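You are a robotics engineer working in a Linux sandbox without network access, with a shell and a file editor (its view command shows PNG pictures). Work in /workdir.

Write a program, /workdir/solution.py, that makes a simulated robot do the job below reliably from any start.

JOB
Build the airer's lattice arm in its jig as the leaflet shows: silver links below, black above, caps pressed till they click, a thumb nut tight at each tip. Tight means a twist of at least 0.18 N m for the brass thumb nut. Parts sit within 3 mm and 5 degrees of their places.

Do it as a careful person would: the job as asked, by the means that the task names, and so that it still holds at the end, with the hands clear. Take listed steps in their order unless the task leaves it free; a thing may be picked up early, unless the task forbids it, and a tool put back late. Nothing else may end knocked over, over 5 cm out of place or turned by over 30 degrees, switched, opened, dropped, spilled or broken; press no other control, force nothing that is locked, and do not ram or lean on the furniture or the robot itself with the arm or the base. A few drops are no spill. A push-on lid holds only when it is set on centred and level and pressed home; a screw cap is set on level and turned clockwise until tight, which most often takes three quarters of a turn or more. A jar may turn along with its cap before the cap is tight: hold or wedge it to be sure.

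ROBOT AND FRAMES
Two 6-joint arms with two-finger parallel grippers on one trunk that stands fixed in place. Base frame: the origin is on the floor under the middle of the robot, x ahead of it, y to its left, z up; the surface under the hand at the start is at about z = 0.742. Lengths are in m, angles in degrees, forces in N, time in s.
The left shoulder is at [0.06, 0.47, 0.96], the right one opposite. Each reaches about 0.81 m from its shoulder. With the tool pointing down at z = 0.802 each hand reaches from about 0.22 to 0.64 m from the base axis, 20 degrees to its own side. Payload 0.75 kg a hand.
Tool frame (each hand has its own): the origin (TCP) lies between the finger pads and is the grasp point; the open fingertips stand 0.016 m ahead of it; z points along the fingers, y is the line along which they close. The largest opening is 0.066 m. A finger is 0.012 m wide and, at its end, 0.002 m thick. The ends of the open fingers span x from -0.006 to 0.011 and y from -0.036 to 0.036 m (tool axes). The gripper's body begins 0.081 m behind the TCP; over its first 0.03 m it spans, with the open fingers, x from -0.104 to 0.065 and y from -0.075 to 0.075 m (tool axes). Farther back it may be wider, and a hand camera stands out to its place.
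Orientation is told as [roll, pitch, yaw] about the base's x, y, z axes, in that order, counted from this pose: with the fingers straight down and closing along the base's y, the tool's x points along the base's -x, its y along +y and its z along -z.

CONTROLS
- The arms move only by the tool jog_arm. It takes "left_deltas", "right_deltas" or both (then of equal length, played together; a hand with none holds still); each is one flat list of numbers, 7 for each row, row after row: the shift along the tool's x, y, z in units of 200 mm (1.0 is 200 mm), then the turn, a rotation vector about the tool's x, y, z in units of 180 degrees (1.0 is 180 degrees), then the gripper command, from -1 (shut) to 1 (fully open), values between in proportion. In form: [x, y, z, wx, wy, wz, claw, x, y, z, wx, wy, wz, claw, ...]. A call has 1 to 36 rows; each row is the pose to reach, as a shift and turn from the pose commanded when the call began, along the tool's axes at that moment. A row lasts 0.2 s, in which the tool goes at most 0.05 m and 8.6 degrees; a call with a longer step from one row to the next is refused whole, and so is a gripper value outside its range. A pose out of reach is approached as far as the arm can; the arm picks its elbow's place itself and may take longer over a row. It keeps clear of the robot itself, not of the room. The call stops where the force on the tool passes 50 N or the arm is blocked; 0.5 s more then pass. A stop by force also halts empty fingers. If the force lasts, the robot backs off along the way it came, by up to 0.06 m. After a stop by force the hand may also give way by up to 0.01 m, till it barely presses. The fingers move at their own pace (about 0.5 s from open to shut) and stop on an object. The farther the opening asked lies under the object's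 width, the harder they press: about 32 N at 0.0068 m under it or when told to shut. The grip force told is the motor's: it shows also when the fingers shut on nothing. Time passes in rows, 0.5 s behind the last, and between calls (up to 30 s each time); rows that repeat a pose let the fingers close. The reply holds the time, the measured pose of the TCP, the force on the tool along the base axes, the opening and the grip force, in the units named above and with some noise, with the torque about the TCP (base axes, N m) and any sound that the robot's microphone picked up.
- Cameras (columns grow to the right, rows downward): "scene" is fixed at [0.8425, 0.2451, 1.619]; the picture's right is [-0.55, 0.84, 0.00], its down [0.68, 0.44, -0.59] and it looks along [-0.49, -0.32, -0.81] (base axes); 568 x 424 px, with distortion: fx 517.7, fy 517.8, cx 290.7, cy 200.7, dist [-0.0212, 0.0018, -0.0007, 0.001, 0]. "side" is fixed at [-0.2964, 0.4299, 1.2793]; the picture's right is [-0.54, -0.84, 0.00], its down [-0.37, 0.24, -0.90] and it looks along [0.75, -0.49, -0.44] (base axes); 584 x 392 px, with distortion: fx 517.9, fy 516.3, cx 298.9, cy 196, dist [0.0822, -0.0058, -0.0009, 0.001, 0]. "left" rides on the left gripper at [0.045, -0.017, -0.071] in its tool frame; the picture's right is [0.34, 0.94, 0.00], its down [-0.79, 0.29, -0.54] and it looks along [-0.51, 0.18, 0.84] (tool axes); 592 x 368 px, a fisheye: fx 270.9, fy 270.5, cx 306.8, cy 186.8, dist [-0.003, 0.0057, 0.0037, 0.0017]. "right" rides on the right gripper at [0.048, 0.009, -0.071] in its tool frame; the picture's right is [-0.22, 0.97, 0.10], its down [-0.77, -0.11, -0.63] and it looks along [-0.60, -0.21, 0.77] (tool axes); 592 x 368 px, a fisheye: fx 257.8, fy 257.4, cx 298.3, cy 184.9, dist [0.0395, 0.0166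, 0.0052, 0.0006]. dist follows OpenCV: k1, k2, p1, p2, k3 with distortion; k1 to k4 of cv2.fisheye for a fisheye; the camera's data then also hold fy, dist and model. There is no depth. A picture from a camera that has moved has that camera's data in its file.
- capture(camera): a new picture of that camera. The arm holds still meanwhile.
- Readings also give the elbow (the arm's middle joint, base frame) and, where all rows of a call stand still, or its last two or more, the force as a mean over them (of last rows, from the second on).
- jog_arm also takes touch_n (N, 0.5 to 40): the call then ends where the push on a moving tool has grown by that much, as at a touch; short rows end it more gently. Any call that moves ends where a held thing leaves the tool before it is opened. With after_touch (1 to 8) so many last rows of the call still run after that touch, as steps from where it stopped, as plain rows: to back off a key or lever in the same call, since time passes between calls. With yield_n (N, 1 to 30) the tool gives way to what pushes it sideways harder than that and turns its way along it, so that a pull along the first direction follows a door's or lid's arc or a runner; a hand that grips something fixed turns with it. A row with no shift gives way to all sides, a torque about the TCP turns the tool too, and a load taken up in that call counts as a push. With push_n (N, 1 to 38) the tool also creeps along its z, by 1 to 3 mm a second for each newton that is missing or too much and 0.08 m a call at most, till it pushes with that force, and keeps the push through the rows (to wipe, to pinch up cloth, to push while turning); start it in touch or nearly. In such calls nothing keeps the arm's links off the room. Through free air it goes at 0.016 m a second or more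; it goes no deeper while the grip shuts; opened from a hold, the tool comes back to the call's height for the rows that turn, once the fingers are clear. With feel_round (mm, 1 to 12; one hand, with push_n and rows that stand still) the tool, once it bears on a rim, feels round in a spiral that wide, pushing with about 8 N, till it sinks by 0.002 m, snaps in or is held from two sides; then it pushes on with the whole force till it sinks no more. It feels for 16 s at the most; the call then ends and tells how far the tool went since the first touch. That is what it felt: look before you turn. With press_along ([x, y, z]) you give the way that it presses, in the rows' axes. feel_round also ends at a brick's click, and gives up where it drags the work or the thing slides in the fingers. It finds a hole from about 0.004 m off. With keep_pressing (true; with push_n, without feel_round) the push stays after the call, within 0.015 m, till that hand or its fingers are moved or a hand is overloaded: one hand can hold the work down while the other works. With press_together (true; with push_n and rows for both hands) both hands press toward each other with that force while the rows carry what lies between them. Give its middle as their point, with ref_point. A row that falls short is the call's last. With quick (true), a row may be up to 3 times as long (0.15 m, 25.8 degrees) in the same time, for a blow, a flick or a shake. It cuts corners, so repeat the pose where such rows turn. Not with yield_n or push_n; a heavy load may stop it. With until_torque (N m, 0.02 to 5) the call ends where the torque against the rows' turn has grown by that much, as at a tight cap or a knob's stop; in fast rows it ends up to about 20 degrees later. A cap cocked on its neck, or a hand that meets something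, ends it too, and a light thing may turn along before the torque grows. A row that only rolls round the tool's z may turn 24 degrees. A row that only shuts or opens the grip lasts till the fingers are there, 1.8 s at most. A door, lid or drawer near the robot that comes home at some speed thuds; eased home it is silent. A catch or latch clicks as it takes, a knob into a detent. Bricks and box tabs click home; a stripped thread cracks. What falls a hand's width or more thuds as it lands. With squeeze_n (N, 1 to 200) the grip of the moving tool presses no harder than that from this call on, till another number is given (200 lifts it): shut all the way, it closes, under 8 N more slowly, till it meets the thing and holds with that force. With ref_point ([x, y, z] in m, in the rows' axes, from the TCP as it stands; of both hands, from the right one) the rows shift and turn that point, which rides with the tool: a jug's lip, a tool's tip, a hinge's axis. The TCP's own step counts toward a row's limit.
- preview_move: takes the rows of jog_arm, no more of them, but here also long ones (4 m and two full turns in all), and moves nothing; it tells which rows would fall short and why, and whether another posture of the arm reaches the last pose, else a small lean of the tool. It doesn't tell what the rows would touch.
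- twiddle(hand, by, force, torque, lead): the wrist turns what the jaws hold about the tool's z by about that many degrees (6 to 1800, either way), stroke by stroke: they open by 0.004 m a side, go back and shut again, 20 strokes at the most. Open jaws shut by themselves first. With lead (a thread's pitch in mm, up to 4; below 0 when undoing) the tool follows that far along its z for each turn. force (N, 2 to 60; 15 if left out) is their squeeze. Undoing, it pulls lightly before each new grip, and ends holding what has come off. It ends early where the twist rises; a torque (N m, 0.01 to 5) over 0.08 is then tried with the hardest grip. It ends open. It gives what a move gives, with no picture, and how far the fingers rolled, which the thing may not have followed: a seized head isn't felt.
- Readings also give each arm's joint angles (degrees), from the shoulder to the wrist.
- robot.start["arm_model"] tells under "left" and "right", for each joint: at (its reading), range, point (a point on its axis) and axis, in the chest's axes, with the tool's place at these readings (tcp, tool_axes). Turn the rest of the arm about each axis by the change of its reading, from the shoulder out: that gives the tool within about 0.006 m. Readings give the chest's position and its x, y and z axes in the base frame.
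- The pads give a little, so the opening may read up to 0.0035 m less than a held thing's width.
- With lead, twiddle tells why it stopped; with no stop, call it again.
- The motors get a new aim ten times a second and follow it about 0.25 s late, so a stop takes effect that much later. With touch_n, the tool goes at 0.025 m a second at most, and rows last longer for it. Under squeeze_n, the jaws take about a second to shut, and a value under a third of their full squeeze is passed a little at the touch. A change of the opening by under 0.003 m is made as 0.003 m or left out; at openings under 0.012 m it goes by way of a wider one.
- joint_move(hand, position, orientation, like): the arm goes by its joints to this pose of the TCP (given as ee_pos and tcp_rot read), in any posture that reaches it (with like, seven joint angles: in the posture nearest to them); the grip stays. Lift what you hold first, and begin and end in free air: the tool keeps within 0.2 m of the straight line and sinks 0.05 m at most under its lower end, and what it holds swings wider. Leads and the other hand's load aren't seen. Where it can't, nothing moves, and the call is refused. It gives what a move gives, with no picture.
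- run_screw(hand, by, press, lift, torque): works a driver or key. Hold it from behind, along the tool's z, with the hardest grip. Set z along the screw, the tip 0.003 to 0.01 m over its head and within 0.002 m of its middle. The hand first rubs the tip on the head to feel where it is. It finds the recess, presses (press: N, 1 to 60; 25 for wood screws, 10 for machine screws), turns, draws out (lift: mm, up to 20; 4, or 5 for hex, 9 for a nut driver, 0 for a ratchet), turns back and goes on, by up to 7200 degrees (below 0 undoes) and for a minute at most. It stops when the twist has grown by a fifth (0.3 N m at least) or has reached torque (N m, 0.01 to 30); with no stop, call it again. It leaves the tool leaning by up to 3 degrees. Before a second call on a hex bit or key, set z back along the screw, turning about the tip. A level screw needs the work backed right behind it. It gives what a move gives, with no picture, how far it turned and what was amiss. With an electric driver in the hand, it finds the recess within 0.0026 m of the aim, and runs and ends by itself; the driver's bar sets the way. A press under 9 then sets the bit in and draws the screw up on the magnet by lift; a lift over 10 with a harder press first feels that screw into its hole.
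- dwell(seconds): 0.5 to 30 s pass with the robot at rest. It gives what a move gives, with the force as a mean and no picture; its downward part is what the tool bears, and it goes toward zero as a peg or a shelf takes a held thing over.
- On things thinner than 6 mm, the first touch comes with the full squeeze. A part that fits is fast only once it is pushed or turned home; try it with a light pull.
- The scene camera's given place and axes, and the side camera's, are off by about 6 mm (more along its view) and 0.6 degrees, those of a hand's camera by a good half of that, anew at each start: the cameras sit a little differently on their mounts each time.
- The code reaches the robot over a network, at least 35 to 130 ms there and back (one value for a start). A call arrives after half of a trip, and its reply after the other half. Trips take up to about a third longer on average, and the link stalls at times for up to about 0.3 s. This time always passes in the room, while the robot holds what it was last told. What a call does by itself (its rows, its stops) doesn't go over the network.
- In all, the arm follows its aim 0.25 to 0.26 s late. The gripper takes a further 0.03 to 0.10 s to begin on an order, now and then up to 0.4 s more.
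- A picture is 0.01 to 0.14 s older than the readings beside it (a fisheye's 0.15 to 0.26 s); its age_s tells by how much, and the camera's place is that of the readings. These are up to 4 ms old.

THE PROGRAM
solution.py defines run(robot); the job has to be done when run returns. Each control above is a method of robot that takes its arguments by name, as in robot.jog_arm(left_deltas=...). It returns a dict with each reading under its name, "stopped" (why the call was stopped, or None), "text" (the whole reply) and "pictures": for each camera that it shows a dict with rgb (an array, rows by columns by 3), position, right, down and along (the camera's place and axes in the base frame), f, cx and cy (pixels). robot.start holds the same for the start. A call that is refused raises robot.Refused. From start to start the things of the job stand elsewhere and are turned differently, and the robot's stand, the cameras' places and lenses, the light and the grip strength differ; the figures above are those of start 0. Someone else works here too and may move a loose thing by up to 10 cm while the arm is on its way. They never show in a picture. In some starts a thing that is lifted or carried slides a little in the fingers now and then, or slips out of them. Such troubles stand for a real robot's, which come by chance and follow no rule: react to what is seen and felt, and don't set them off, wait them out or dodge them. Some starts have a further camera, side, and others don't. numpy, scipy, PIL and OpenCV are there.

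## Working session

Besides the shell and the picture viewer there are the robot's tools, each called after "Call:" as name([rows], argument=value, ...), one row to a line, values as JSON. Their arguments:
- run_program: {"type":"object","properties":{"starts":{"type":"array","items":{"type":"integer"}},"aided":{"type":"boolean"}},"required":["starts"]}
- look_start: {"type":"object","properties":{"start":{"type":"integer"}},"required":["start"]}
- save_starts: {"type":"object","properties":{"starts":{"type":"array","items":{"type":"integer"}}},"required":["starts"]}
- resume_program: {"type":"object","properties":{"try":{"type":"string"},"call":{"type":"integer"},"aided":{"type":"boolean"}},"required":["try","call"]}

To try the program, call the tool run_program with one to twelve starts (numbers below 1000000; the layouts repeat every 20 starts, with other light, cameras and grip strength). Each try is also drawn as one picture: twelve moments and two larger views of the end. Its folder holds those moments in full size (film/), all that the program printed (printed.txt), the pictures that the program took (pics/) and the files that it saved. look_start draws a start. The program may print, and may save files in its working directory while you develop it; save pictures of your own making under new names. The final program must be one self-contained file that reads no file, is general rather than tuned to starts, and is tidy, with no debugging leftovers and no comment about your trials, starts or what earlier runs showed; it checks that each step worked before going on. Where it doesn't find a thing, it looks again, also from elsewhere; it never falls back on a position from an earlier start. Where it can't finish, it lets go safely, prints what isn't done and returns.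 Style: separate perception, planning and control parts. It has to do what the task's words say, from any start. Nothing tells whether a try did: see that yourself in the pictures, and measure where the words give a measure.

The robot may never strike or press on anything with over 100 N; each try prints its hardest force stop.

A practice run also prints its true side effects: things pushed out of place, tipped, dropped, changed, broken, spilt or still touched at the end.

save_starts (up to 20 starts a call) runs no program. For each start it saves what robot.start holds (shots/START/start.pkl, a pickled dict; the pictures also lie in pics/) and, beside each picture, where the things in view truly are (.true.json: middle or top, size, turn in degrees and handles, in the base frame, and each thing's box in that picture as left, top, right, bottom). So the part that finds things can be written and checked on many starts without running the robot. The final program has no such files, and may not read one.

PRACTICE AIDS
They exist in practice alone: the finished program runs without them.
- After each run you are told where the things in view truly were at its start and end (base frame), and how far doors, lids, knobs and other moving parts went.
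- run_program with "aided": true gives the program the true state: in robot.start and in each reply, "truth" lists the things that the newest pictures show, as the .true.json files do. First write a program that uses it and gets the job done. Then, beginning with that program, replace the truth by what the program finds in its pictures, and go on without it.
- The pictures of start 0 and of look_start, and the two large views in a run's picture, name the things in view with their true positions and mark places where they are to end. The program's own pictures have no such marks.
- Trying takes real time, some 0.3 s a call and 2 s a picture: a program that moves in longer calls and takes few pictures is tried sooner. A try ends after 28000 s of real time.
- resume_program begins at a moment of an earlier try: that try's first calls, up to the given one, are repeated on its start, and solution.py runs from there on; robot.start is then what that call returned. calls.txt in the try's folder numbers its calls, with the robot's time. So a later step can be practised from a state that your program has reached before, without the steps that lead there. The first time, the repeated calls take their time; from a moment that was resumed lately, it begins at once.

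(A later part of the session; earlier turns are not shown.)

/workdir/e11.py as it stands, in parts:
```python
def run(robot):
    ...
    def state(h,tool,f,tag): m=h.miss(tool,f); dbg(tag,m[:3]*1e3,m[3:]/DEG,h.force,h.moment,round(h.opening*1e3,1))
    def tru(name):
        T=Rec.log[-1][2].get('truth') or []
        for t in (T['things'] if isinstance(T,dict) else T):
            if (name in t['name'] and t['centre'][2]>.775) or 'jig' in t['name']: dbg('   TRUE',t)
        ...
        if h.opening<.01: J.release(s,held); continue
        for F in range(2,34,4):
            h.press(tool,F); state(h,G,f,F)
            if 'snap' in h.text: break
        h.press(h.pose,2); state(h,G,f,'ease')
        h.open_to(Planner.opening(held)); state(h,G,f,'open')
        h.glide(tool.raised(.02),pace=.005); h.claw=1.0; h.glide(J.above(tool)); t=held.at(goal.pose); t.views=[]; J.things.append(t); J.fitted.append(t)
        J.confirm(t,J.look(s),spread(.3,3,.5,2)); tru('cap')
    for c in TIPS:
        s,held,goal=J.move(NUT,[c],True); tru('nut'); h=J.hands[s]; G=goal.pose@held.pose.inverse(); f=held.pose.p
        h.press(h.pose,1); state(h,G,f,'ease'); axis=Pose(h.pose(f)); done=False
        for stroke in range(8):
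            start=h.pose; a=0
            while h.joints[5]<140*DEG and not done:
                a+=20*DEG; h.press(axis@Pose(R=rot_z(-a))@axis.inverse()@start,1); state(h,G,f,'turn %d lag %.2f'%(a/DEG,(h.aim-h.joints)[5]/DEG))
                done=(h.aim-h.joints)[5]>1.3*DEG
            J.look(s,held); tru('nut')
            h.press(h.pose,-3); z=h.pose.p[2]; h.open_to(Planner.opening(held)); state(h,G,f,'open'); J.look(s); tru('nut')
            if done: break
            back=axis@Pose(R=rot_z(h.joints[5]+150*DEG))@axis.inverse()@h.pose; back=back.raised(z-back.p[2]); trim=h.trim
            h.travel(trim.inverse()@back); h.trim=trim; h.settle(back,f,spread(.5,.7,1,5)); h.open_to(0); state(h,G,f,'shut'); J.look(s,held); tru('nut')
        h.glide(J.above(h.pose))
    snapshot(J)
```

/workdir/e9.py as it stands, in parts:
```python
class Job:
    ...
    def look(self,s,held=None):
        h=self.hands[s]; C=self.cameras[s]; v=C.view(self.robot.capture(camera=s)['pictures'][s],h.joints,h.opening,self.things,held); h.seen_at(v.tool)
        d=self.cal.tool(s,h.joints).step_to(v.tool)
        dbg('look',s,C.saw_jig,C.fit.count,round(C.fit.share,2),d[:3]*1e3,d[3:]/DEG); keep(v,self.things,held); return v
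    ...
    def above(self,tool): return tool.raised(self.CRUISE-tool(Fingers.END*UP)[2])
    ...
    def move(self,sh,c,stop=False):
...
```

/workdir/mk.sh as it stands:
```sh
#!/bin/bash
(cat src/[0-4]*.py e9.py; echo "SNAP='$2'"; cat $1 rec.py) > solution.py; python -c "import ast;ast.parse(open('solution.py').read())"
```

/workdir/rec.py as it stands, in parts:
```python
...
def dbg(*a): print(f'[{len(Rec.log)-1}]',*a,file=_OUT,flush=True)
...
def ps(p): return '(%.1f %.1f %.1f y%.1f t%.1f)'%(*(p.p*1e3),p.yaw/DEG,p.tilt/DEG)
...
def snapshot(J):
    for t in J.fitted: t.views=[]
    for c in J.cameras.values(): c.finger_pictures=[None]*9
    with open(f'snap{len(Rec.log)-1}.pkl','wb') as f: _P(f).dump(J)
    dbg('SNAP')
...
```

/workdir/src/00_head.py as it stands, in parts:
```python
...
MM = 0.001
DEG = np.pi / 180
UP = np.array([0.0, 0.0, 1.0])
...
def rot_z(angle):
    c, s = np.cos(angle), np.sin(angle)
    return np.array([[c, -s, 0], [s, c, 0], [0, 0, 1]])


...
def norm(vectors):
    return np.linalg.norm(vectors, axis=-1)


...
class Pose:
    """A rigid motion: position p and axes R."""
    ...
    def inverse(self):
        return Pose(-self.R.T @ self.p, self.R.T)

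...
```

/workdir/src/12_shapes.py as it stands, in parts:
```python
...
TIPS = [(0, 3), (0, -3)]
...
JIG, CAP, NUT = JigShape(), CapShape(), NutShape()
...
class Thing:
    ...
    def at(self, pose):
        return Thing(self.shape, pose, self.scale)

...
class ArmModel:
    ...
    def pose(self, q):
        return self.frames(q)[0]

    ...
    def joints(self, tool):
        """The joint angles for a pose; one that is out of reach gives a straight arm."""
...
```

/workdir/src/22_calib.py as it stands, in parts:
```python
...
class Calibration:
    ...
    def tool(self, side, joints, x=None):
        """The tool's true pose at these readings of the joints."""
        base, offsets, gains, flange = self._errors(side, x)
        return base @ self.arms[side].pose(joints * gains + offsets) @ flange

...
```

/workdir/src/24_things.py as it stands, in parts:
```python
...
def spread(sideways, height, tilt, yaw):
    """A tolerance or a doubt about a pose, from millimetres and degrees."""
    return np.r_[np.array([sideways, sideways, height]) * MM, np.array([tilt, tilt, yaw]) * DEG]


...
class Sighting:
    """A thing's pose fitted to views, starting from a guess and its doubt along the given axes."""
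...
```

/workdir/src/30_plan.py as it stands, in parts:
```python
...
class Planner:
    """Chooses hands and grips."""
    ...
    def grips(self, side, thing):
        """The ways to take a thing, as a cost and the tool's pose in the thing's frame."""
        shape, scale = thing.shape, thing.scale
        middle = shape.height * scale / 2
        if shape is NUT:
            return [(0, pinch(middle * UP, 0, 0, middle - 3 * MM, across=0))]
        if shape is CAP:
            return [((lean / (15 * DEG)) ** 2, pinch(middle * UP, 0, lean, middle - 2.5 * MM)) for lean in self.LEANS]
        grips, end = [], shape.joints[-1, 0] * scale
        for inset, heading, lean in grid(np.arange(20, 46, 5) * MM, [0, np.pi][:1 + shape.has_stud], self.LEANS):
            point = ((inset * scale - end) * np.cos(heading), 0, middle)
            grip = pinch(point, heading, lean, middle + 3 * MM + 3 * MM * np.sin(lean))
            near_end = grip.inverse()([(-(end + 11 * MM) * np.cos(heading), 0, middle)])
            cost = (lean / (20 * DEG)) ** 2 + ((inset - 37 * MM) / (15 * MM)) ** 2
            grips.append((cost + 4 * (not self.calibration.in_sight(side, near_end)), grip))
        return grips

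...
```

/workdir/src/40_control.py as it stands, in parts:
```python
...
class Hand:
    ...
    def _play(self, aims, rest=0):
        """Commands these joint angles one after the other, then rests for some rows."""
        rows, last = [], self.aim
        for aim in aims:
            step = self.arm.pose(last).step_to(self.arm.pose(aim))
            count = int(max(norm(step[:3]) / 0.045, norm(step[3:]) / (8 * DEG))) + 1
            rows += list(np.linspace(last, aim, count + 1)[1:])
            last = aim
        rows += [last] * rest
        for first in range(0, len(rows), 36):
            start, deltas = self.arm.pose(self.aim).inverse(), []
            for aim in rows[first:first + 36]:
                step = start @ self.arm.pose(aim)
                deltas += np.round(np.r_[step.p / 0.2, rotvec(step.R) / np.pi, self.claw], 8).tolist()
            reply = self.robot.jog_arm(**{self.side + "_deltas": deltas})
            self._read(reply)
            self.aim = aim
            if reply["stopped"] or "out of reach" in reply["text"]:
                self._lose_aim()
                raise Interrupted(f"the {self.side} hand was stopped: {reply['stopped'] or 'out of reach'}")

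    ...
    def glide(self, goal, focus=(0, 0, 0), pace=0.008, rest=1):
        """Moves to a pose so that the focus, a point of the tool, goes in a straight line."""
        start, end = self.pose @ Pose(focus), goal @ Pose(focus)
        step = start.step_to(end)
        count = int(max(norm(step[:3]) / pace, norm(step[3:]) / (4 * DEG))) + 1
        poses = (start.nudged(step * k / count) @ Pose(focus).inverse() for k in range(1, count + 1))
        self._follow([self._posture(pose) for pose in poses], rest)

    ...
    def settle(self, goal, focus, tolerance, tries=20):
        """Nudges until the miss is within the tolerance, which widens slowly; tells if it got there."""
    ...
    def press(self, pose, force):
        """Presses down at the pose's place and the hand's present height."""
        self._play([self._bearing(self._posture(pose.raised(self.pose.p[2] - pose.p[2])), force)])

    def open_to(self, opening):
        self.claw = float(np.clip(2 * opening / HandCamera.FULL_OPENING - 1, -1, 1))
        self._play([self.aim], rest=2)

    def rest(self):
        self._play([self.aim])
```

Call:
resume_program(try="011_start0", call=364, aided=true)

```text
start 0: the program ran to its end; ended at 591 s after 69 calls; force stops 0; side effects: lattice plain2 is still touched; lattice nut0 is still touched; picture: runs/014_start0/film.png
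truly, at the start (base frame, m): long silver link middle [0.459, 0.272, 0.773], turned 99.0 degrees; long silver link middle [0.427, 0.278, 0.773], turned 100.0 degrees; short silver link middle [0.371, 0.268, 0.775], turned 57.0 degrees; short silver link middle [0.318, 0.274, 0.775], turned -93.0 degrees; long black link middle [0.49, -0.329, 0.769], turned 99.0 degrees; long black link middle [0.441, -0.324, 0.769], turned 92.0 degrees; short black link middle [0.396, -0.327, 0.769], turned -69.0 degrees; short black link middle [0.346, -0.329, 0.769], turned -104.0 degrees; red pivot cap middle [0.305, 0.079, 0.759], turned -165.0 degrees; red pivot cap middle [0.272, -0.043, 0.748], turned 62.0 degrees; red pivot cap middle [0.309, -0.052, 0.759], turned -50.0 degrees; red pivot cap middle [0.323, -0.123, 0.759], turned -29.0 degrees; red pivot cap middle [0.342, 0.038, 0.759], turned 68.0 degrees; red pivot cap middle [0.366, 0.012, 0.759], turned 56.0 degrees; brass thumb nut middle [0.29, 0.167, 0.759], turned 177.0 degrees; red pivot cap middle [0.344, -0.064, 0.759], turned -175.0 degrees
truly, at the end (base frame, m): long silver link middle [0.459, -0.083, 0.78], turned 132.0 degrees; long silver link middle [0.455, 0.031, 0.78], turned 132.0 degrees; short silver link middle [0.471, 0.12, 0.794], turned -51.0 degrees; short silver link middle [0.439, -0.17, 0.781], turned 132.0 degrees; long black link middle [0.459, -0.083, 0.781], turned 52.0 degrees; long black link middle [0.451, 0.032, 0.796], turned 55.0 degrees; short black link middle [0.427, 0.117, 0.783], turned -125.0 degrees; short black link middle [0.487, -0.168, 0.78], turned -128.0 degrees; red pivot cap middle [0.305, 0.079, 0.759], turned -165.0 degrees; red pivot cap middle [0.272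, -0.043, 0.748], turned 62.0 degrees; red pivot cap middle [0.309, -0.052, 0.759], turned -50.0 degrees; red pivot cap middle [0.323, -0.123, 0.759], turned -29.0 degrees; red pivot cap middle [0.343, 0.038, 0.759], turned 68.0 degrees; red pivot cap middle [0.366, 0.012, 0.759], turned 56.0 degrees; brass thumb nut middle [0.448, 0.151, 0.795], turned 147.0 degrees; red pivot cap middle [0.344, -0.064, 0.759], turned -175.0 degrees
EG))
               ~~~~~~~^^^^^^^^^^^^^^^^^^^^^^^^^^^^^^^^^^^^^^^^^^^^^^^
  File "solution.py", line 1391, in press
    self._play([self._bearing(self._posture(pose.raised(self.pose.p[2] - pose.p[2])), force)])
    ~~~~~~~~~~^^^^^^^^^^^^^^^^^^^^^^^^^^^^^^^^^^^^^^^^^^^^^^^^^^^^^^^^^^^^^^^^^^^^^^^^^^^^^^^^
  File "solution.py", line 1301, in _play
    raise Interrupted(f"the {self.side} hand was stopped: {reply['stopped'] or 'out of reach'}")
<run_path>.Interrupted: the left hand was stopped: stopped in row 3 (left hand): the held thing left the tool; the commanded pose is now the measured one
```

```bash
cd /workdir && grep -v "settle\|sink\|pins" runs/014_start0/dev.txt | sed "s/'name': 'brass thumb nut', //; s/'size': \[[^]]*\], //" | cut -c1-170 | head -120
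```

```text
[0] === PLAN thumb nut [(0, 3)] left 0.2 lean 0.0 [-0.   0.  18.6] True (0.2 170.6 21.6 y-90.0 t0.0)
[3] look left True 106 0.97 [ 0.37  0.23 -0.07] [ 0.13 -0.02  0.02]
[3] confirm thumb nut 72 0.99 1.0 [ 0.29 -0.92  0.97] [-0.   -0.01  0.  ]
[9] before (-0.2 0.4 18.6 y179.8 t179.7)
[10] shut 21.7 24.40687071607872 [0.52 0.03 0.26]
[12] look left False 106 0.97 [0. 0. 0.] [0. 0. 0.]
[12] track 22 0.61 [ 0.93 -1.47  0.03] [0. 0. 0.] sd [0.11 0.12 0.05] [0.05 0.05 0.3 ]
[13] held (-1.9 0.1 18.5 y179.8 t179.7) 21.7
[16] look left True 97 0.99 [-0.29  0.23  0.16] [-0.04  0.03  0.01]
[16] track 31 0.84 [-0.16 -0.45  0.01] [-0. -0. -0.] sd [0.12 0.1  0.05] [0.05 0.05 0.3 ]
[23] left 12.530411457489606
[24] look left True 93 0.99 [-0.39  0.19  0.34] [-0.05  0.04 -0.01]
[24] track 36 1.0 [-0.13 -0.09  0.  ] [-0. -0. -0.] sd [0.12 0.1  0.05] [0.05 0.05 0.3 ]
[24]    TRUE {'centre': [0.452, 0.142, 0.8], 'yaw': 156.0, 'tilt': 0, 'foot_top_z': [0.794, 0.806]}
[25] ease [ -0.91   1.   -12.88] [0.29 0.33 1.78] [-1.2  1.3  8.2] [-0.04 -0.09  0.  ] 21.7
[26] turn 20 lag 0.58 [  0.03   1.02 -12.87] [ 0.23  0.2  21.35] [-1.2  1.4  7.2] [-0.03 -0.11  0.03] 21.7
[27] turn 40 lag 0.34 [  0.64   0.4  -12.85] [ 0.31 -0.01 41.52] [-3.2  2.4  7.6] [-0.07 -0.22  0.05] 21.7
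[28] turn 59 lag 0.32 [  1.24  -0.94 -10.6 ] [ 0.27 -0.41 61.53] [-1.7  0.5  1.3] [ 0.16  0.11 -0.01] 21.7
[29] turn 80 lag 0.75 [ 1.48 -0.98 -7.57] [ 0.28 -0.67 81.22] [-6.4  5.6  4.1] [-0.13 -0.09  0.06] 21.6
[30] turn 100 lag 0.33 [ 1.46 -1.18 -7.45] [  0.45  -0.68 101.59] [-5.9  4.9  6.1] [ 0.03 -0.01 -0.02] 21.6
[31] look left True 138 1.0 [0.26 0.26 0.01] [-0.04 -0.03 -0.07]
[31]    TRUE {'centre': [0.449, 0.145, 0.794], 'yaw': 57.0, 'tilt': 1, 'foot_top_z': [0.788, 0.8]}
[33] open [ 0.53 -1.64 -7.2 ] [  0.46  -0.57 101.76] [-1.4  1.7  0.6] [-0.11 -0.23 -0.01] 34.7
[34] look left True 143 1.0 [ 0.11  0.17 -0.12] [-0.03 -0.01 -0.12]
[34]    TRUE {'centre': [0.45, 0.145, 0.794], 'yaw': 57.0, 'tilt': 0, 'foot_top_z': [0.788, 0.8]}
[40] shut [-1.36 -0.57 -7.24] [  0.03  -1.41 162.32] [-5.1  3.8  0.8] [-0.19 -0.17  0.05] 22.0
[41] look left True 66 1.0 [0.48 0.15 0.09] [-0.02 -0.03 -0.09]
[41]    TRUE {'centre': [0.45, 0.146, 0.794], 'yaw': 53.0, 'tilt': 2, 'foot_top_z': [0.788, 0.801]}
[42] turn 20 lag 0.53 [-1.6   0.62 -7.18] [  -0.03    1.51 -178.11] [ 1.3 -1.   3.6] [-0.06  0.02  0.04] 21.9
[43] turn 40 lag 0.68 [-0.61  1.23 -6.6 ] [  -0.13    1.49 -158.14] [ 2.8 -4.8 10.9] [0.24 0.16 0.06] 21.9
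[44] turn 59 lag 0.55 [ 0.34  1.68 -5.99] [  -0.26    1.19 -138.02] [ 1.6 -3.2 14.2] [0.21 0.15 0.03] 21.8
[45] turn 80 lag 0.66 [ 0.95  1.05 -5.29] [  -0.31    1.   -118.13] [-0.4 -1.4 13.7] [0.22 0.16 0.08] 21.8
[46] turn 100 lag 0.68 [ 1.37  0.39 -5.12] [ -0.42   0.67 -98.22] [-4.2  4.  14.9] [0.08 0.04 0.09] 21.7
[47] turn 119 lag 0.64 [ 1.2  -0.29 -4.6 ] [ -0.55   0.48 -78.12] [-1.6  2.5 14.7] [0.11 0.05 0.12] 21.7
[48] turn 140 lag 0.85 [ 0.94 -0.99 -4.61] [ -0.41   0.34 -58.23] [-5.4  4.8 12.5] [-0.07 -0.08  0.08] 21.7
[49] turn 160 lag 0.48 [ 0.77 -1.57 -4.34] [ -0.33  -0.03 -37.94] [-3.5  3.7  9.7] [0.21 0.04 0.02] 21.7
[50] turn 180 lag 0.69 [ 0.19 -2.17 -4.42] [ -0.1   -0.29 -18.26] [-4.2  4.8  7. ] [0.29 0.15 0.01] 21.7
[51] turn 200 lag 0.55 [-0.47 -2.26 -4.3 ] [ 0.15 -0.26  1.91] [0.9 3.1 8.3] [0.27 0.14 0.  ] 21.7
[52] turn 220 lag 0.91 [-0.21 -2.49 -4.29] [ 0.22 -0.29 21.64] [-1.   3.8  4.3] [0.15 0.04 0.05] 21.7
[53] turn 239 lag 0.86 [-0.69 -2.58 -4.35] [ 0.34 -0.26 41.63] [-2.4  4.7  3.7] [ 0.01 -0.11  0.05] 21.7
[54] turn 259 lag 0.93 [-1.25 -2.22 -4.14] [ 0.37 -0.28 61.52] [ 2.9 -1.2  4.1] [0.06 0.04 0.06] 21.7
[55] turn 279 lag 0.53 [-1.53 -1.99 -4.33] [ 0.38 -0.48 81.82] [1.6 0.2 2. ] [-0.12 -0.12  0.08] 21.7
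[56] turn 299 lag 0.31 [-1.32 -1.37 -4.07] [  0.45  -0.67 101.96] [-2.1  2.   2.2] [-0.23 -0.27  0.08] 21.7
[57] look left True 146 1.0 [ 0.18  0.17 -0.01] [-0.   -0.03  0.07]
[57]    TRUE {'centre': [0.449, 0.145, 0.793], 'yaw': 109.0, 'tilt': 1, 'foot_top_z': [0.787, 0.799]}
[59] open [-1.81 -1.96 -4.15] [  0.15  -0.65 101.83] [-0.6 -0.3  1.4] [-0.11 -0.01  0.01] 34.7
[60] look left True 153 0.99 [-0.13  0.3  -0.24] [-0.    0.01 -0.15]
[60]    TRUE {'centre': [0.449, 0.144, 0.793], 'yaw': 109.0, 'tilt': 0, 'foot_top_z': [0.787, 0.799]}
[66] shut [-2.2   1.03 -3.21] [  0.2   -1.59 162.14] [-3.7  1.3  0. ] [0.04 0.09 0.03] 21.0
[67] look left True 66 1.0 [0.24 0.41 0.21] [ 0.01 -0.   -0.07]
[67]    TRUE {'centre': [0.451, 0.146, 0.794], 'yaw': 148.0, 'tilt': 4, 'foot_top_z': [0.787, 0.801]}
[68] turn 20 lag 0.54 [-1.58  2.41 -3.3 ] [  -0.51    1.67 -178.52] [-0.5 -0.1  2.4] [-0.11 -0.04  0.06] 20.9
[69] TEXT jog_arm ['stopped in row 3 (left hand): the held thing left the tool; the commanded pose is now the measured one'] stopped in row 3 (left hand): the held thing 
[69] Traceback (most recent call last):
  File "solution.py", line 1551, in run
    try: _run(Rec(robot))
         ~~~~^^^^^^^^^^^^
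  File "solution.py", line 1522, in run
    a+=20*DEG; h.press(axis@Pose(R=rot_z(-a))@axis.inverse()@start,1); state(h,G,f,'turn %d lag %.2f'%(a/DEG,(h.aim-h.joints)[5]/DEG))
               ~~~~~~~^^^^^^^^^^^^^^^^^^^^^^^^^^^^^^^^^^^^^^^^^^^^^^^
  File "solution.py", line 1391, in press
    self._play([self._bearing(self._posture(pose.raised(self.pose.p[2] - pose.p[2])), force)])
    ~~~~~~~~~~^^^^^^^^^^^^^^^^^^^^^^^^^^^^^^^^^^^^^^^^^^^^^^^^^^^^^^^^^^^^^^^^^^^^^^^^^^^^^^^^
  File "solution.py", line 1301, in _play
    raise Interrupted(f"the {self.side} hand was stopped: {reply['stopped'] or 'out of reach'}")
<run_path>.Interrupted: the left hand was stopped: stopped in row 3 (left hand): the held thing left the tool; the commanded pose is now the measured one

[69] cpu 1.462048052
```

```bash
cd /workdir; sed -i 's/middle - 3 \* MM, across=0))/middle - 3.5 * MM))/' src/30_plan.py && python - <<'E'
s=open('/workdir/e11.py').read()
i=s.index("    for c in TIPS:")
s=s[:i]+'''    for c in TIPS:
        s,held,goal=J.move(NUT,[c],True); tru('nut'); h=J.hands[s]; G=goal.pose@held.pose.inverse(); f=held.pose.p
        h.press(h.pose,0); state(h,G,f,'ease'); done=False; nut=held.at(Pose(h.pose(f))); grip=Planner(J.cal).grips(s,nut)[0][1]; f=grip.inverse().p
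        for stroke in range(12):
            h.open_to(.05)
            q=h.joints.copy(); q[5]=-160*DEG; hd=(J.cal.tool(s,q)@grip.inverse()).yaw
            a=h.aim.copy(); a[5]=q[5]; h._play([a])
            start=Pose(nut.pose.p,rot_z(hd))@grip
            v=J.look(s); S=Sighting(nut.at(Pose(np.r_[goal.pose.p[:2],nut.pose.p[2]])),[v],(),spread(.5,3,.5,1)); tru('nut'); dbg('NUT',ps(S.thing.pose),ps(goal.pose),S.count,S.share,S.doubt[:3]*1e3); nut.pose=Pose(S.thing.pose.p)
            start=Pose(nut.pose.p,rot_z(hd))@grip
            h.settle(start,f,spread(.5,.7,1,5)); h.open_to(0); state(h,start,f,'shut'); a=0
            while h.joints[5]<140*DEG and not done:
                a+=(20 if nut.pose.p[2]-goal.pose.p[2]<.0025 else 40)*DEG; T=Pose(nut.pose.p-UP*a/2/np.pi*MM,rot_z(hd-a))@grip; h.glide(T,f,rest=0); state(h,T,f,'turn %d lag %.2f'%(a/DEG,(h.aim-h.joints)[5]/DEG))
                done=(h.aim-h.joints)[5]>1.5*DEG
            if done: break
        h.rest(); state(h,T,f,'rest'); h.rest(); state(h,T,f,'rest')
        h.open_to(.05); h.glide(J.above(h.pose)); J.look(s); tru('nut')
    snapshot(J)
'''
open('/workdir/e11.py','w').write(s)
E
./mk.sh e11.py /workdir/runs/011_start0/snap364.pkl
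```

```text
(no output)
```

Call:
resume_program(try="011_start0", call=364, aided=true)

```text
start 0: the program ran to its end; ended at 581 s after 70 calls; force stops 0; side effects: the hand isn't clear of lattice nut0; picture: runs/015_start0/film.png
truly, at the start (base frame, m): long silver link middle [0.459, 0.272, 0.773], turned 99.0 degrees; long silver link middle [0.427, 0.278, 0.773], turned 100.0 degrees; short silver link middle [0.371, 0.268, 0.775], turned 57.0 degrees; short silver link middle [0.318, 0.274, 0.775], turned -93.0 degrees; long black link middle [0.49, -0.329, 0.769], turned 99.0 degrees; long black link middle [0.441, -0.324, 0.769], turned 92.0 degrees; short black link middle [0.396, -0.327, 0.769], turned -69.0 degrees; short black link middle [0.346, -0.329, 0.769], turned -104.0 degrees; red pivot cap middle [0.305, 0.079, 0.759], turned -165.0 degrees; red pivot cap middle [0.272, -0.043, 0.748], turned 62.0 degrees; red pivot cap middle [0.309, -0.052, 0.759], turned -50.0 degrees; red pivot cap middle [0.323, -0.123, 0.759], turned -29.0 degrees; red pivot cap middle [0.342, 0.038, 0.759], turned 68.0 degrees; red pivot cap middle [0.366, 0.012, 0.759], turned 56.0 degrees; brass thumb nut middle [0.29, 0.167, 0.759], turned 177.0 degrees; red pivot cap middle [0.344, -0.064, 0.759], turned -175.0 degrees
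truly, at the end (base frame, m): long silver link middle [0.46, -0.084, 0.78], turned 132.0 degrees; long silver link middle [0.455, 0.03, 0.78], turned 132.0 degrees; short silver link middle [0.476, 0.116, 0.781], turned -48.0 degrees; short silver link middle [0.439, -0.17, 0.781], turned 132.0 degrees; long black link middle [0.46, -0.083, 0.78], turned 52.0 degrees; long black link middle [0.455, 0.03, 0.78], turned 52.0 degrees; short black link middle [0.428, 0.114, 0.78], turned -128.0 degrees; short black link middle [0.487, -0.168, 0.78], turned -128.0 degrees; red pivot cap middle [0.305, 0.079, 0.759], turned -165.0 degrees; red pivot cap middle [0.272, -0.043, 0.748], turned 62.0 degrees; red pivot cap middle [0.309, -0.052, 0.759], turned -50.0 degrees; red pivot cap middle [0.323, -0.123, 0.759], turned -29.0 degrees; red pivot cap middle [0.343, 0.038, 0.759], turned 68.0 degrees; red pivot cap middle [0.366, 0.012, 0.759], turned 56.0 degrees; brass thumb nut middle [0.451, 0.143, 0.793], turned -119.0 degrees; red pivot cap middle [0.344, -0.064, 0.759], turned -175.0 degrees
^^
  File "solution.py", line 1522, in run
    a=h.aim.copy(); a[5]=q[5]; h._play([a])
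                               ~~~~~~~^^^^^
  File "solution.py", line 1296, in _play
    reply = self.robot.jog_arm(**{self.side + "_deltas": deltas})
  File "solution.py", line 1545, in call
    try: r=getattr(s.r,name)(**k)
           ~~~~~~~~~~~~~~~~~^^^^^
           ~~~~~~~~~~~~^^
Refused: row 1 steps farther than a row can; nothing moved
```

```bash
cd /workdir && grep -v "settle\|sink\|pins" runs/015_start0/dev.txt | sed "s/'name': 'brass thumb nut', //; s/'size': \[[^]]*\], //" | cut -c1-150 | head -130
```

```text
[0] === PLAN thumb nut [(0, 3)] left 0.1 lean 0.0 [ 3.47  0.   19.1 ] True (0.2 170.6 21.6 y-45.0 t0.0)
[3] look left True 107 0.99 [ 0.35  0.23 -0.1 ] [ 0.12 -0.01  0.04]
[3] confirm thumb nut 73 0.99 1.0 [ 0.3  -0.95  0.99] [-0.   -0.01  0.  ]
[9] before (3.6 0.4 18.9 y179.9 t179.9)
[10] shut 22.9 24.40687071607872 [0.35 0.37 0.2 ]
[12] look left False 107 0.99 [-0.  0.  0.] [-0. -0. -0.]
[12] track 30 0.83 [ 0.05 -0.02  0.  ] [-0. -0. -0.] sd [0.12 0.09 0.05] [0.05 0.05 0.3 ]
[13] held (3.5 0.0 18.9 y179.9 t179.9) 22.9
[16] look left True 125 1.0 [-0.17 -0.07  0.13] [ 0.03 -0.   -0.05]
[16] track 35 0.97 [ 0.01 -0.09  0.  ] [-0. -0.  0.] sd [0.12 0.1  0.05] [0.05 0.05 0.3 ]
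[34] left 7.254277239821947
[35] look left True 108 0.99 [-0.37  0.14  0.21] [ 0.    0.03 -0.01]
[35] track 29 0.83 [-0.54  0.53 -0.01] [0. 0. 0.] sd [0.12 0.11 0.05] [0.05 0.05 0.3 ]
[35]    TRUE {'centre': [0.451, 0.143, 0.794], 'yaw': -158.0, 'tilt': 0, 'foot_top_z': [0.788, 0.8]}
[36] ease [-0.13 -0.21 -7.32] [-0.27  0.18 -4.08] [ 1.1 -0.1  8.2] [-0.06 -0.08 -0.09] 22.4
[39] look left True 75 0.89 [0.05 0.54 0.26] [ 0.02  0.04 -0.1 ]
[39]    TRUE {'centre': [0.451, 0.144, 0.794], 'yaw': -158.0, 'tilt': 0, 'foot_top_z': [0.788, 0.8]}
[39] NUT (0.6 170.3 29.4 y0.0 t0.2) (0.2 170.6 21.6 y-45.0 t0.0) 51 0.9622641509433962 [0.23 0.22 0.36]
[60] shut [ 0.26 -0.82 -0.01] [-1.77 -0.78  0.35] [-2.2  2.7  0.4] [-0.15 -0.15  0.02] 23.1
[61] turn 40 lag 0.43 [-0.2  -1.36 -0.24] [-0.22  0.17 -0.09] [ 7.2 -6.4 -0.9] [0.23 0.19 0.05] 23.1
[62] turn 80 lag 0.18 [-0.5  -1.03 -0.61] [-0.17 -0.18 -0.01] [-7.6  8.1  1.4] [-0.06 -0.19 -0.01] 23.1
[63] turn 119 lag -0.05 [-0.68 -0.96 -1.35] [-0.12 -0.09  0.17] [-3.   5.1  2. ] [0.24 0.1  0.  ] 23.1
[64] turn 160 lag 0.12 [-0.68 -0.95 -0.71] [-0.02  0.03 -0.11] [ 1.9 -0.7  2.1] [0.15 0.13 0.  ] 23.1
[65] turn 200 lag 0.22 [-0.8  -0.99 -0.04] [-0.07 -0.11 -0.27] [-0.3  1.2  6.3] [-0.13 -0.12  0.07] 23.1
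[66] turn 239 lag 0.44 [-0.99 -0.66 -0.1 ] [-0.03  0.08 -0.33] [ 3.9 -1.  -0.8] [-0.1  -0.05  0.07] 23.1
[67] turn 280 lag 0.50 [-0.69 -0.3  -0.14] [ 0.06  0.3  -0.14] [ 6.7 -4.6 -1.4] [-0.02 -0.01  0.03] 23.1
[68] turn 320 lag 0.15 [-0.68 -0.04  0.13] [ 0.14 -0.07  0.  ] [ 1.9 -1.8  5.8] [ 0.05 -0.17 -0.02] 23.1
[69] REFUSED jog_arm row 1 steps farther than a row can; nothing moved
[69] Traceback (most recent call last):
  File "solution.py", line 1554, in run
    try: _run(Rec(robot))
         ~~~~^^^^^^^^^^^^
  File "solution.py", line 1522, in run
    a=h.aim.copy(); a[5]=q[5]; h._play([a])
                               ~~~~~~~^^^^^
  File "solution.py", line 1296, in _play
    reply = self.robot.jog_arm(**{self.side + "_deltas": deltas})
  File "solution.py", line 1545, in call
    try: r=getattr(s.r,name)(**k)
           ~~~~~~~~~~~~~~~~~^^^^^
           ~~~~~~~~~~~~^^
Refused: row 1 steps farther than a row can; nothing moved

[69] cpu 1.208885676
```

```bash
cd /workdir && sed -n '/^\[39\] NUT/,/^\[60\]/p' runs/015_start0/dev.txt | cut -c1-100; python - <<'E'
p='/workdir/src/40_control.py'; s=open(p).read()
s=s.replace("count = int(max(norm(step[:3]) / 0.045, norm(step[3:]) / (8 * DEG))) + 1","count = int(max(norm(step[:3]) / 0.045, max(norm(step[3:]), *abs(aim - last)) / (8 * DEG))) + 1")
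open(p,'w').write(s)
E
./mk.sh e11.py /workdir/runs/011_start0/snap364.pkl
```

```text
[39] NUT (0.6 170.3 29.4 y0.0 t0.2) (0.2 170.6 21.6 y-45.0 t0.0) 51 0.9622641509433962 [0.23 0.22 0.
[39]   settle [-2.51  4.69  2.9 ] [-0.72 -0.03  0.65]
[40]   settle [0.06 0.39 0.26] [-1.52 -0.87  0.03]
[41]   settle [ 0.47 -0.01 -0.03] [-1.65 -0.97 -0.26]
[42]   settle [ 0.31  0.11 -0.06] [-1.6  -0.95 -0.83]
[43]   settle [ 0.19  0.22 -0.02] [-1.59 -0.9  -1.27]
[44]   settle [ 0.19  0.22 -0.02] [-1.59 -0.9  -1.27]
[45]   settle [ 0.19  0.22 -0.02] [-1.59 -0.9  -1.27]
[46]   settle [ 0.19  0.22 -0.02] [-1.59 -0.9  -1.27]
[47]   settle [ 0.19  0.22 -0.02] [-1.59 -0.9  -1.27]
[48]   settle [ 0.19  0.22 -0.02] [-1.59 -0.9  -1.27]
[49]   settle [ 0.19  0.22 -0.02] [-1.59 -0.9  -1.27]
[50]   settle [ 0.19  0.22 -0.02] [-1.59 -0.9  -1.27]
[51]   settle [ 0.11  0.29 -0.03] [-1.57 -0.89 -1.36]
[52]   settle [-0.36  0.78  0.07] [-1.45 -0.75 -1.36]
[53]   settle [-0.55  0.6   0.07] [-1.46 -0.74 -1.37]
[54]   settle [-0.78  0.4  -0.03] [-1.52 -0.66 -1.19]
[55]   settle [ 0.05 -0.38  0.95] [-1.63 -0.81 -0.4 ]
[56]   settle [-0.02 -0.29 -0.21] [-1.58 -0.74  0.41]
[57]   settle [ 0.02 -0.28 -0.03] [-1.58 -0.76  0.91]
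[58]   settle [ 0.21 -0.49 -0.04] [-1.67 -0.79  0.87]
[60] shut [ 0.26 -0.82 -0.01] [-1.77 -0.78  0.35] [-2.2  2.7  0.4] [-0.15 -0.15  0.02] 23.1
```

Call:
resume_program(try="011_start0", call=364, aided=true)

```text
start 0: the program ran to its end; ended at 1211 s after 383 calls; force stops 0; side effects: none; picture: runs/016_start0/film.png
truly, at the start (base frame, m): long silver link middle [0.459, 0.272, 0.773], turned 99.0 degrees; long silver link middle [0.427, 0.278, 0.773], turned 100.0 degrees; short silver link middle [0.371, 0.268, 0.775], turned 57.0 degrees; short silver link middle [0.318, 0.274, 0.775], turned -93.0 degrees; long black link middle [0.49, -0.329, 0.769], turned 99.0 degrees; long black link middle [0.441, -0.324, 0.769], turned 92.0 degrees; short black link middle [0.396, -0.327, 0.769], turned -69.0 degrees; short black link middle [0.346, -0.329, 0.769], turned -104.0 degrees; red pivot cap middle [0.305, 0.079, 0.759], turned -165.0 degrees; red pivot cap middle [0.272, -0.043, 0.748], turned 62.0 degrees; red pivot cap middle [0.309, -0.052, 0.759], turned -50.0 degrees; red pivot cap middle [0.323, -0.123, 0.759], turned -29.0 degrees; red pivot cap middle [0.342, 0.038, 0.759], turned 68.0 degrees; red pivot cap middle [0.366, 0.012, 0.759], turned 56.0 degrees; brass thumb nut middle [0.29, 0.167, 0.759], turned 177.0 degrees; red pivot cap middle [0.344, -0.064, 0.759], turned -175.0 degrees
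truly, at the end (base frame, m): long silver link middle [0.46, -0.084, 0.78], turned 132.0 degrees; long silver link middle [0.457, 0.03, 0.78], turned 132.0 degrees; short silver link middle [0.478, 0.115, 0.781], turned -49.0 degrees; short silver link middle [0.439, -0.17, 0.781], turned 131.0 degrees; long black link middle [0.46, -0.084, 0.78], turned 52.0 degrees; long black link middle [0.457, 0.03, 0.78], turned 52.0 degrees; short black link middle [0.43, 0.115, 0.78], turned -129.0 degrees; short black link middle [0.487, -0.169, 0.78], turned -129.0 degrees; red pivot cap middle [0.305, 0.078, 0.759], turned -165.0 degrees; red pivot cap middle [0.272, -0.043, 0.748], turned 62.0 degrees; red pivot cap middle [0.309, -0.052, 0.759], turned -50.0 degrees; red pivot cap middle [0.323, -0.123, 0.759], turned -29.0 degrees; red pivot cap middle [0.343, 0.038, 0.759], turned 68.0 degrees; red pivot cap middle [0.367, 0.012, 0.759], turned 56.0 degrees; brass thumb nut middle [0.453, 0.143, 0.788], turned 7.0 degrees; red pivot cap middle [0.344, -0.064, 0.759], turned -175.0 degrees
```

```bash
cd /workdir && grep -v "settle\|sink\|pins\|look\|turn" runs/016_start0/dev.txt | sed "s/'name': 'brass thumb nut', //; s/'size': \[[^]]*\], //" | cut -c1-150 | head -90
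```

```text
[0] === PLAN thumb nut [(0, 3)] left 0.1 lean 0.0 [ 3.47  0.   19.1 ] True (0.2 170.6 21.6 y-45.0 t0.0)
[3] confirm thumb nut 74 0.99 1.0 [ 0.42 -0.79  0.84] [-0.   -0.01  0.  ]
[8] before (4.1 0.0 18.7 y-180.0 t179.8)
[9] shut 22.9 24.40687071607872 [ 0.55 -0.6   1.28]
[11] track 20 0.54 [ 0.5  -0.98  0.02] [-0. -0. -0.] sd [0.14 0.13 0.05] [0.05 0.05 0.3 ]
[12] held (3.0 -0.1 18.7 y-180.0 t179.8) 22.9
[15] track 27 0.77 [ 0.36 -0.23  0.01] [ 0. -0. -0.] sd [0.12 0.1  0.05] [0.05 0.05 0.3 ]
[34] left 6.6534092890975955
[35] track 28 0.76 [-0.03  0.15 -0.  ] [0. 0. 0.] sd [0.1  0.1  0.05] [0.05 0.05 0.3 ]
[35]    TRUE {'centre': [0.451, 0.144, 0.794], 'yaw': -162.0, 'tilt': 0, 'foot_top_z': [0.788, 0.8]}
[36] ease [-0.61 -0.09 -6.63] [-0.38 -0.07 -4.29] [ 1.5 -0.6  3.8] [-0.17 -0.21 -0.02] 22.8
[39]    TRUE {'centre': [0.451, 0.144, 0.794], 'yaw': -162.0, 'tilt': 0, 'foot_top_z': [0.788, 0.8]}
[39] NUT (0.7 170.5 29.2 y0.0 t0.2) (0.2 170.6 21.6 y-45.0 t0.0) 46 0.8363636363636363 [0.21 0.2  0.34]
[60] shut [0.15 0.21 0.32] [-1.66 -0.53 -0.55] [ 1.5 -1.3  1.3] [0.11 0.22 0.02] 22.8
[72]    TRUE {'centre': [0.451, 0.143, 0.793], 'yaw': -132.0, 'tilt': 0, 'foot_top_z': [0.787, 0.799]}
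[72] NUT (0.3 170.4 28.4 y0.0 t0.1) (0.2 170.6 21.6 y-45.0 t0.0) 49 0.9074074074074074 [0.2  0.2  0.38]
[74] shut [ 0.22 -0.62 -0.33] [-0.99  0.16  0.37] [-4.3  4.3  1.8] [-0.1  -0.2  -0.05] 21.9
[86]    TRUE {'centre': [0.452, 0.144, 0.792], 'yaw': -89.0, 'tilt': 0, 'foot_top_z': [0.787, 0.798]}
[86] NUT (0.9 170.8 27.5 y0.0 t0.2) (0.2 170.6 21.6 y-45.0 t0.0) 50 0.9090909090909091 [0.19 0.18 0.36]
[88] shut [-0.4   0.07  0.35] [-0.18  0.8   0.3 ] [ 4.1 -4.1  2.9] [0.17 0.17 0.01] 21.8
[100]    TRUE {'centre': [0.451, 0.144, 0.792], 'yaw': -44.0, 'tilt': 0, 'foot_top_z': [0.786, 0.797]}
[100] NUT (0.3 170.9 27.1 y0.0 t0.2) (0.2 170.6 21.6 y-45.0 t0.0) 47 0.8545454545454545 [0.19 0.18 0.35]
[106] shut [ 0.14 -0.97  0.87] [-0.57  0.43  1.4 ] [-5.4  5.   2. ] [-0.13 -0.23 -0.02] 21.9
[118]    TRUE {'centre': [0.452, 0.143, 0.791], 'yaw': 1.0, 'tilt': 0, 'foot_top_z': [0.785, 0.797]}
[118] NUT (1.0 170.7 25.8 y0.0 t0.2) (0.2 170.6 21.6 y-45.0 t0.0) 45 0.8181818181818182 [0.21 0.19 0.37]
[132] shut [-0.2   0.28 -0.66] [-0.29  1.03 -0.19] [ 1.5 -2.6  0.4] [0.   0.08 0.03] 21.8
[144]    TRUE {'centre': [0.452, 0.143, 0.79], 'yaw': 46.0, 'tilt': 0, 'foot_top_z': [0.784, 0.796]}
[144] NUT (1.0 170.7 25.0 y0.0 t0.2) (0.2 170.6 21.6 y-45.0 t0.0) 51 0.9272727272727272 [0.2  0.19 0.36]
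[152] shut [0.11 0.44 0.19] [-0.24  0.75 -0.53] [-1.9  2.   2. ] [-0.11 -0.21 -0.01] 21.8
[164]    TRUE {'centre': [0.452, 0.143, 0.789], 'yaw': 91.0, 'tilt': 0, 'foot_top_z': [0.783, 0.795]}
[164] NUT (0.5 170.6 24.3 y0.0 t0.2) (0.2 170.6 21.6 y-45.0 t0.0) 48 0.8727272727272727 [0.2  0.19 0.37]
[171] shut [ 0.65 -0.2  -0.12] [ 0.11  1.05 -0.91] [-2.2  3.4 -0.8] [-0.07 -0.23 -0.03] 21.8
[183]    TRUE {'centre': [0.452, 0.143, 0.788], 'yaw': 136.0, 'tilt': 0, 'foot_top_z': [0.782, 0.794]}
[183] NUT (1.0 170.5 23.4 y0.0 t0.2) (0.2 170.6 21.6 y-45.0 t0.0) 43 0.7818181818181819 [0.2  0.18 0.36]
[190] shut [-0.03  0.79  1.16] [-0.06  0.86  0.02] [-1.2  2.3  4. ] [-0.14 -0.01  0.05] 21.8
[198] rest [ 0.52 -0.96  0.18] [-0.08 -0.26 -1.73] [-6.4  5.1  0.7] [0.02 0.09 0.46] 21.9
[199] rest [ 0.53 -0.95  0.18] [-0.09 -0.26 -1.57] [-6.4  4.3  1. ] [0.02 0.1  0.42] 21.9
[202]    TRUE {'centre': [0.453, 0.143, 0.788], 'yaw': 7.0, 'tilt': 0, 'foot_top_z': [0.782, 0.794]}
[202] === PLAN thumb nut [(0, -3)] right 0.0 lean 0.0 [ 3.47  0.   19.1 ] True (0.4 -171.0 21.6 y30.0 t0.0)
[205] confirm thumb nut 72 0.97 0.96 [ 0.15 -0.52 -0.43] [0.01 0.   0.  ]
[217] before (3.7 -0.3 19.5 y180.0 t179.8)
[218] shut 22.8 24.40687071607872 [ 0.44 -0.17 -1.5 ]
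[220] track 29 0.83 [-0.7  -0.59 -0.02] [-0.  0.  0.] sd [0.11 0.12 0.05] [0.05 0.05 0.3 ]
[221] held (4.6 0.1 19.5 y180.0 t179.8) 22.8
[224] track 27 0.77 [-0.16  0.03 -0.  ] [-0.  0. -0.] sd [0.09 0.11 0.05] [0.05 0.05 0.3 ]
[232] left 7.242925007952882
[233] track 31 0.91 [-0.88 -0.61 -0.02] [-0. -0.  0.] sd [0.1  0.11 0.05] [0.05 0.05 0.3 ]
[233]    TRUE {'centre': [0.453, 0.143, 0.788], 'yaw': 7.0, 'tilt': 0, 'foot_top_z': [0.782, 0.794]}
[234] ease [-0.37 -0.18 -7.19] [ 0.22  0.26 -0.35] [0.9 0.6 5.3] [ 0.    0.04 -0.01] 21.7
[237]    TRUE {'centre': [0.453, 0.143, 0.788], 'yaw': 7.0, 'tilt': 0, 'foot_top_z': [0.782, 0.794]}
[237] NUT (0.6 -171.2 29.0 y-0.0 t0.1) (0.4 -171.0 21.6 y30.0 t0.0) 50 0.9615384615384616 [0.31 0.08 0.37]
[246] shut [-0.38  0.2   0.6 ] [ 0.61 -0.65 -0.79] [-4.7 -3.6 -0.7] [ 0.15 -0.12  0.02] 23.1
[258]    TRUE {'centre': [0.453, 0.143, 0.788], 'yaw': 7.0, 'tilt': 0, 'foot_top_z': [0.782, 0.794]}
[258] NUT (0.8 -171.8 28.5 y0.0 t0.1) (0.4 -171.0 21.6 y30.0 t0.0) 54 0.9818181818181818 [0.25 0.07 0.36]
[267] shut [-1.53 -0.65 -0.13] [-0.76  0.27  1.26] [-1.2 -2.4 -0.3] [ 0.13 -0.13  0.02] 22.8
[279]    TRUE {'centre': [0.453, 0.143, 0.788], 'yaw': 7.0, 'tilt': 0, 'foot_top_z': [0.782, 0.794]}
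[279] NUT (0.7 -171.9 27.6 y0.0 t0.1) (0.4 -171.0 21.6 y30.0 t0.0) 49 0.875 [0.25 0.07 0.35]
[286] shut [0.28 0.08 0.41] [-0.68 -0.31 -0.78] [-0.3  0.   0.5] [-0.08  0.11 -0.02] 21.8
[298]    TRUE {'centre': [0.453, 0.143, 0.788], 'yaw': 7.0, 'tilt': 0, 'foot_top_z': [0.782, 0.794]}
[298] NUT (1.3 -171.4 26.5 y-0.0 t0.2) (0.4 -171.0 21.6 y30.0 t0.0) 51 0.9272727272727272 [0.27 0.07 0.38]
[307] shut [0.08 0.21 0.22] [-0.35 -0.55  0.27] [-4.7 -2.6 -0.4] [ 0.09 -0.17 -0.01] 21.8
[319]    TRUE {'centre': [0.453, 0.143, 0.788], 'yaw': 7.0, 'tilt': 0, 'foot_top_z': [0.782, 0.794]}
[319] NUT (1.0 -171.7 26.0 y0.0 t0.1) (0.4 -171.0 21.6 y30.0 t0.0) 49 0.8909090909090909 [0.27 0.07 0.38]
[324] shut [-0.54 -0.03  0.2 ] [-0.58 -0.17 -0.7 ] [-2.  -1.5 -1. ] [-0.01 -0.02 -0.02] 21.8
[336]    TRUE {'centre': [0.453, 0.143, 0.788], 'yaw': 7.0, 'tilt': 0, 'foot_top_z': [0.782, 0.794]}
[336] NUT (0.9 -171.7 25.0 y-0.0 t0.1) (0.4 -171.0 21.6 y30.0 t0.0) 46 0.8518518518518519 [0.3  0.07 0.39]
[339] shut [-0.02 -0.17 -0.18] [-0.79 -0.23  0.89] [-1.4 -0.4  1.3] [ 0.08 -0.13  0.03] 21.9
[351]    TRUE {'centre': [0.453, 0.143, 0.788], 'yaw': 7.0, 'tilt': 0, 'foot_top_z': [0.782, 0.794]}
[351] NUT (1.0 -171.6 24.5 y0.0 t0.2) (0.4 -171.0 21.6 y30.0 t0.0) 49 0.8909090909090909 [0.28 0.07 0.39]
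[357] shut [ 0.2  -0.34 -0.46] [-0.98 -0.14 -0.05] [-1.8 -2.   0.9] [ 0.03  0.   -0.03] 21.8
[369]    TRUE {'centre': [0.453, 0.143, 0.788], 'yaw': 7.0, 'tilt': 0, 'foot_top_z': [0.782, 0.794]}
[369] NUT (1.1 -171.6 23.4 y-0.0 t0.2) (0.4 -171.0 21.6 y30.0 t0.0) 46 0.8363636363636363 [0.25 0.07 0.35]
[372] shut [ 0.51 -0.41 -0.15] [-0.27 -0.17  0.52] [3.4 1.3 0.2] [-0.02  0.07 -0.02] 21.8
[379] rest [ 0.92 -0.11 -0.35] [ 0.25  0.   -1.77] [-4.  -3.3  1.6] [-0.08  0.1   0.49] 21.9
[380] rest [ 0.94 -0.1  -0.35] [ 0.26  0.   -1.57] [-5.8 -4.   1.1] [-0.05  0.03  0.42] 21.9
[383]    TRUE {'centre': [0.453, 0.143, 0.788], 'yaw': 7.0, 'tilt': 0, 'foot_top_z': [0.782, 0.794]}
[383] SNAP
[383] cpu 5.708296761
```

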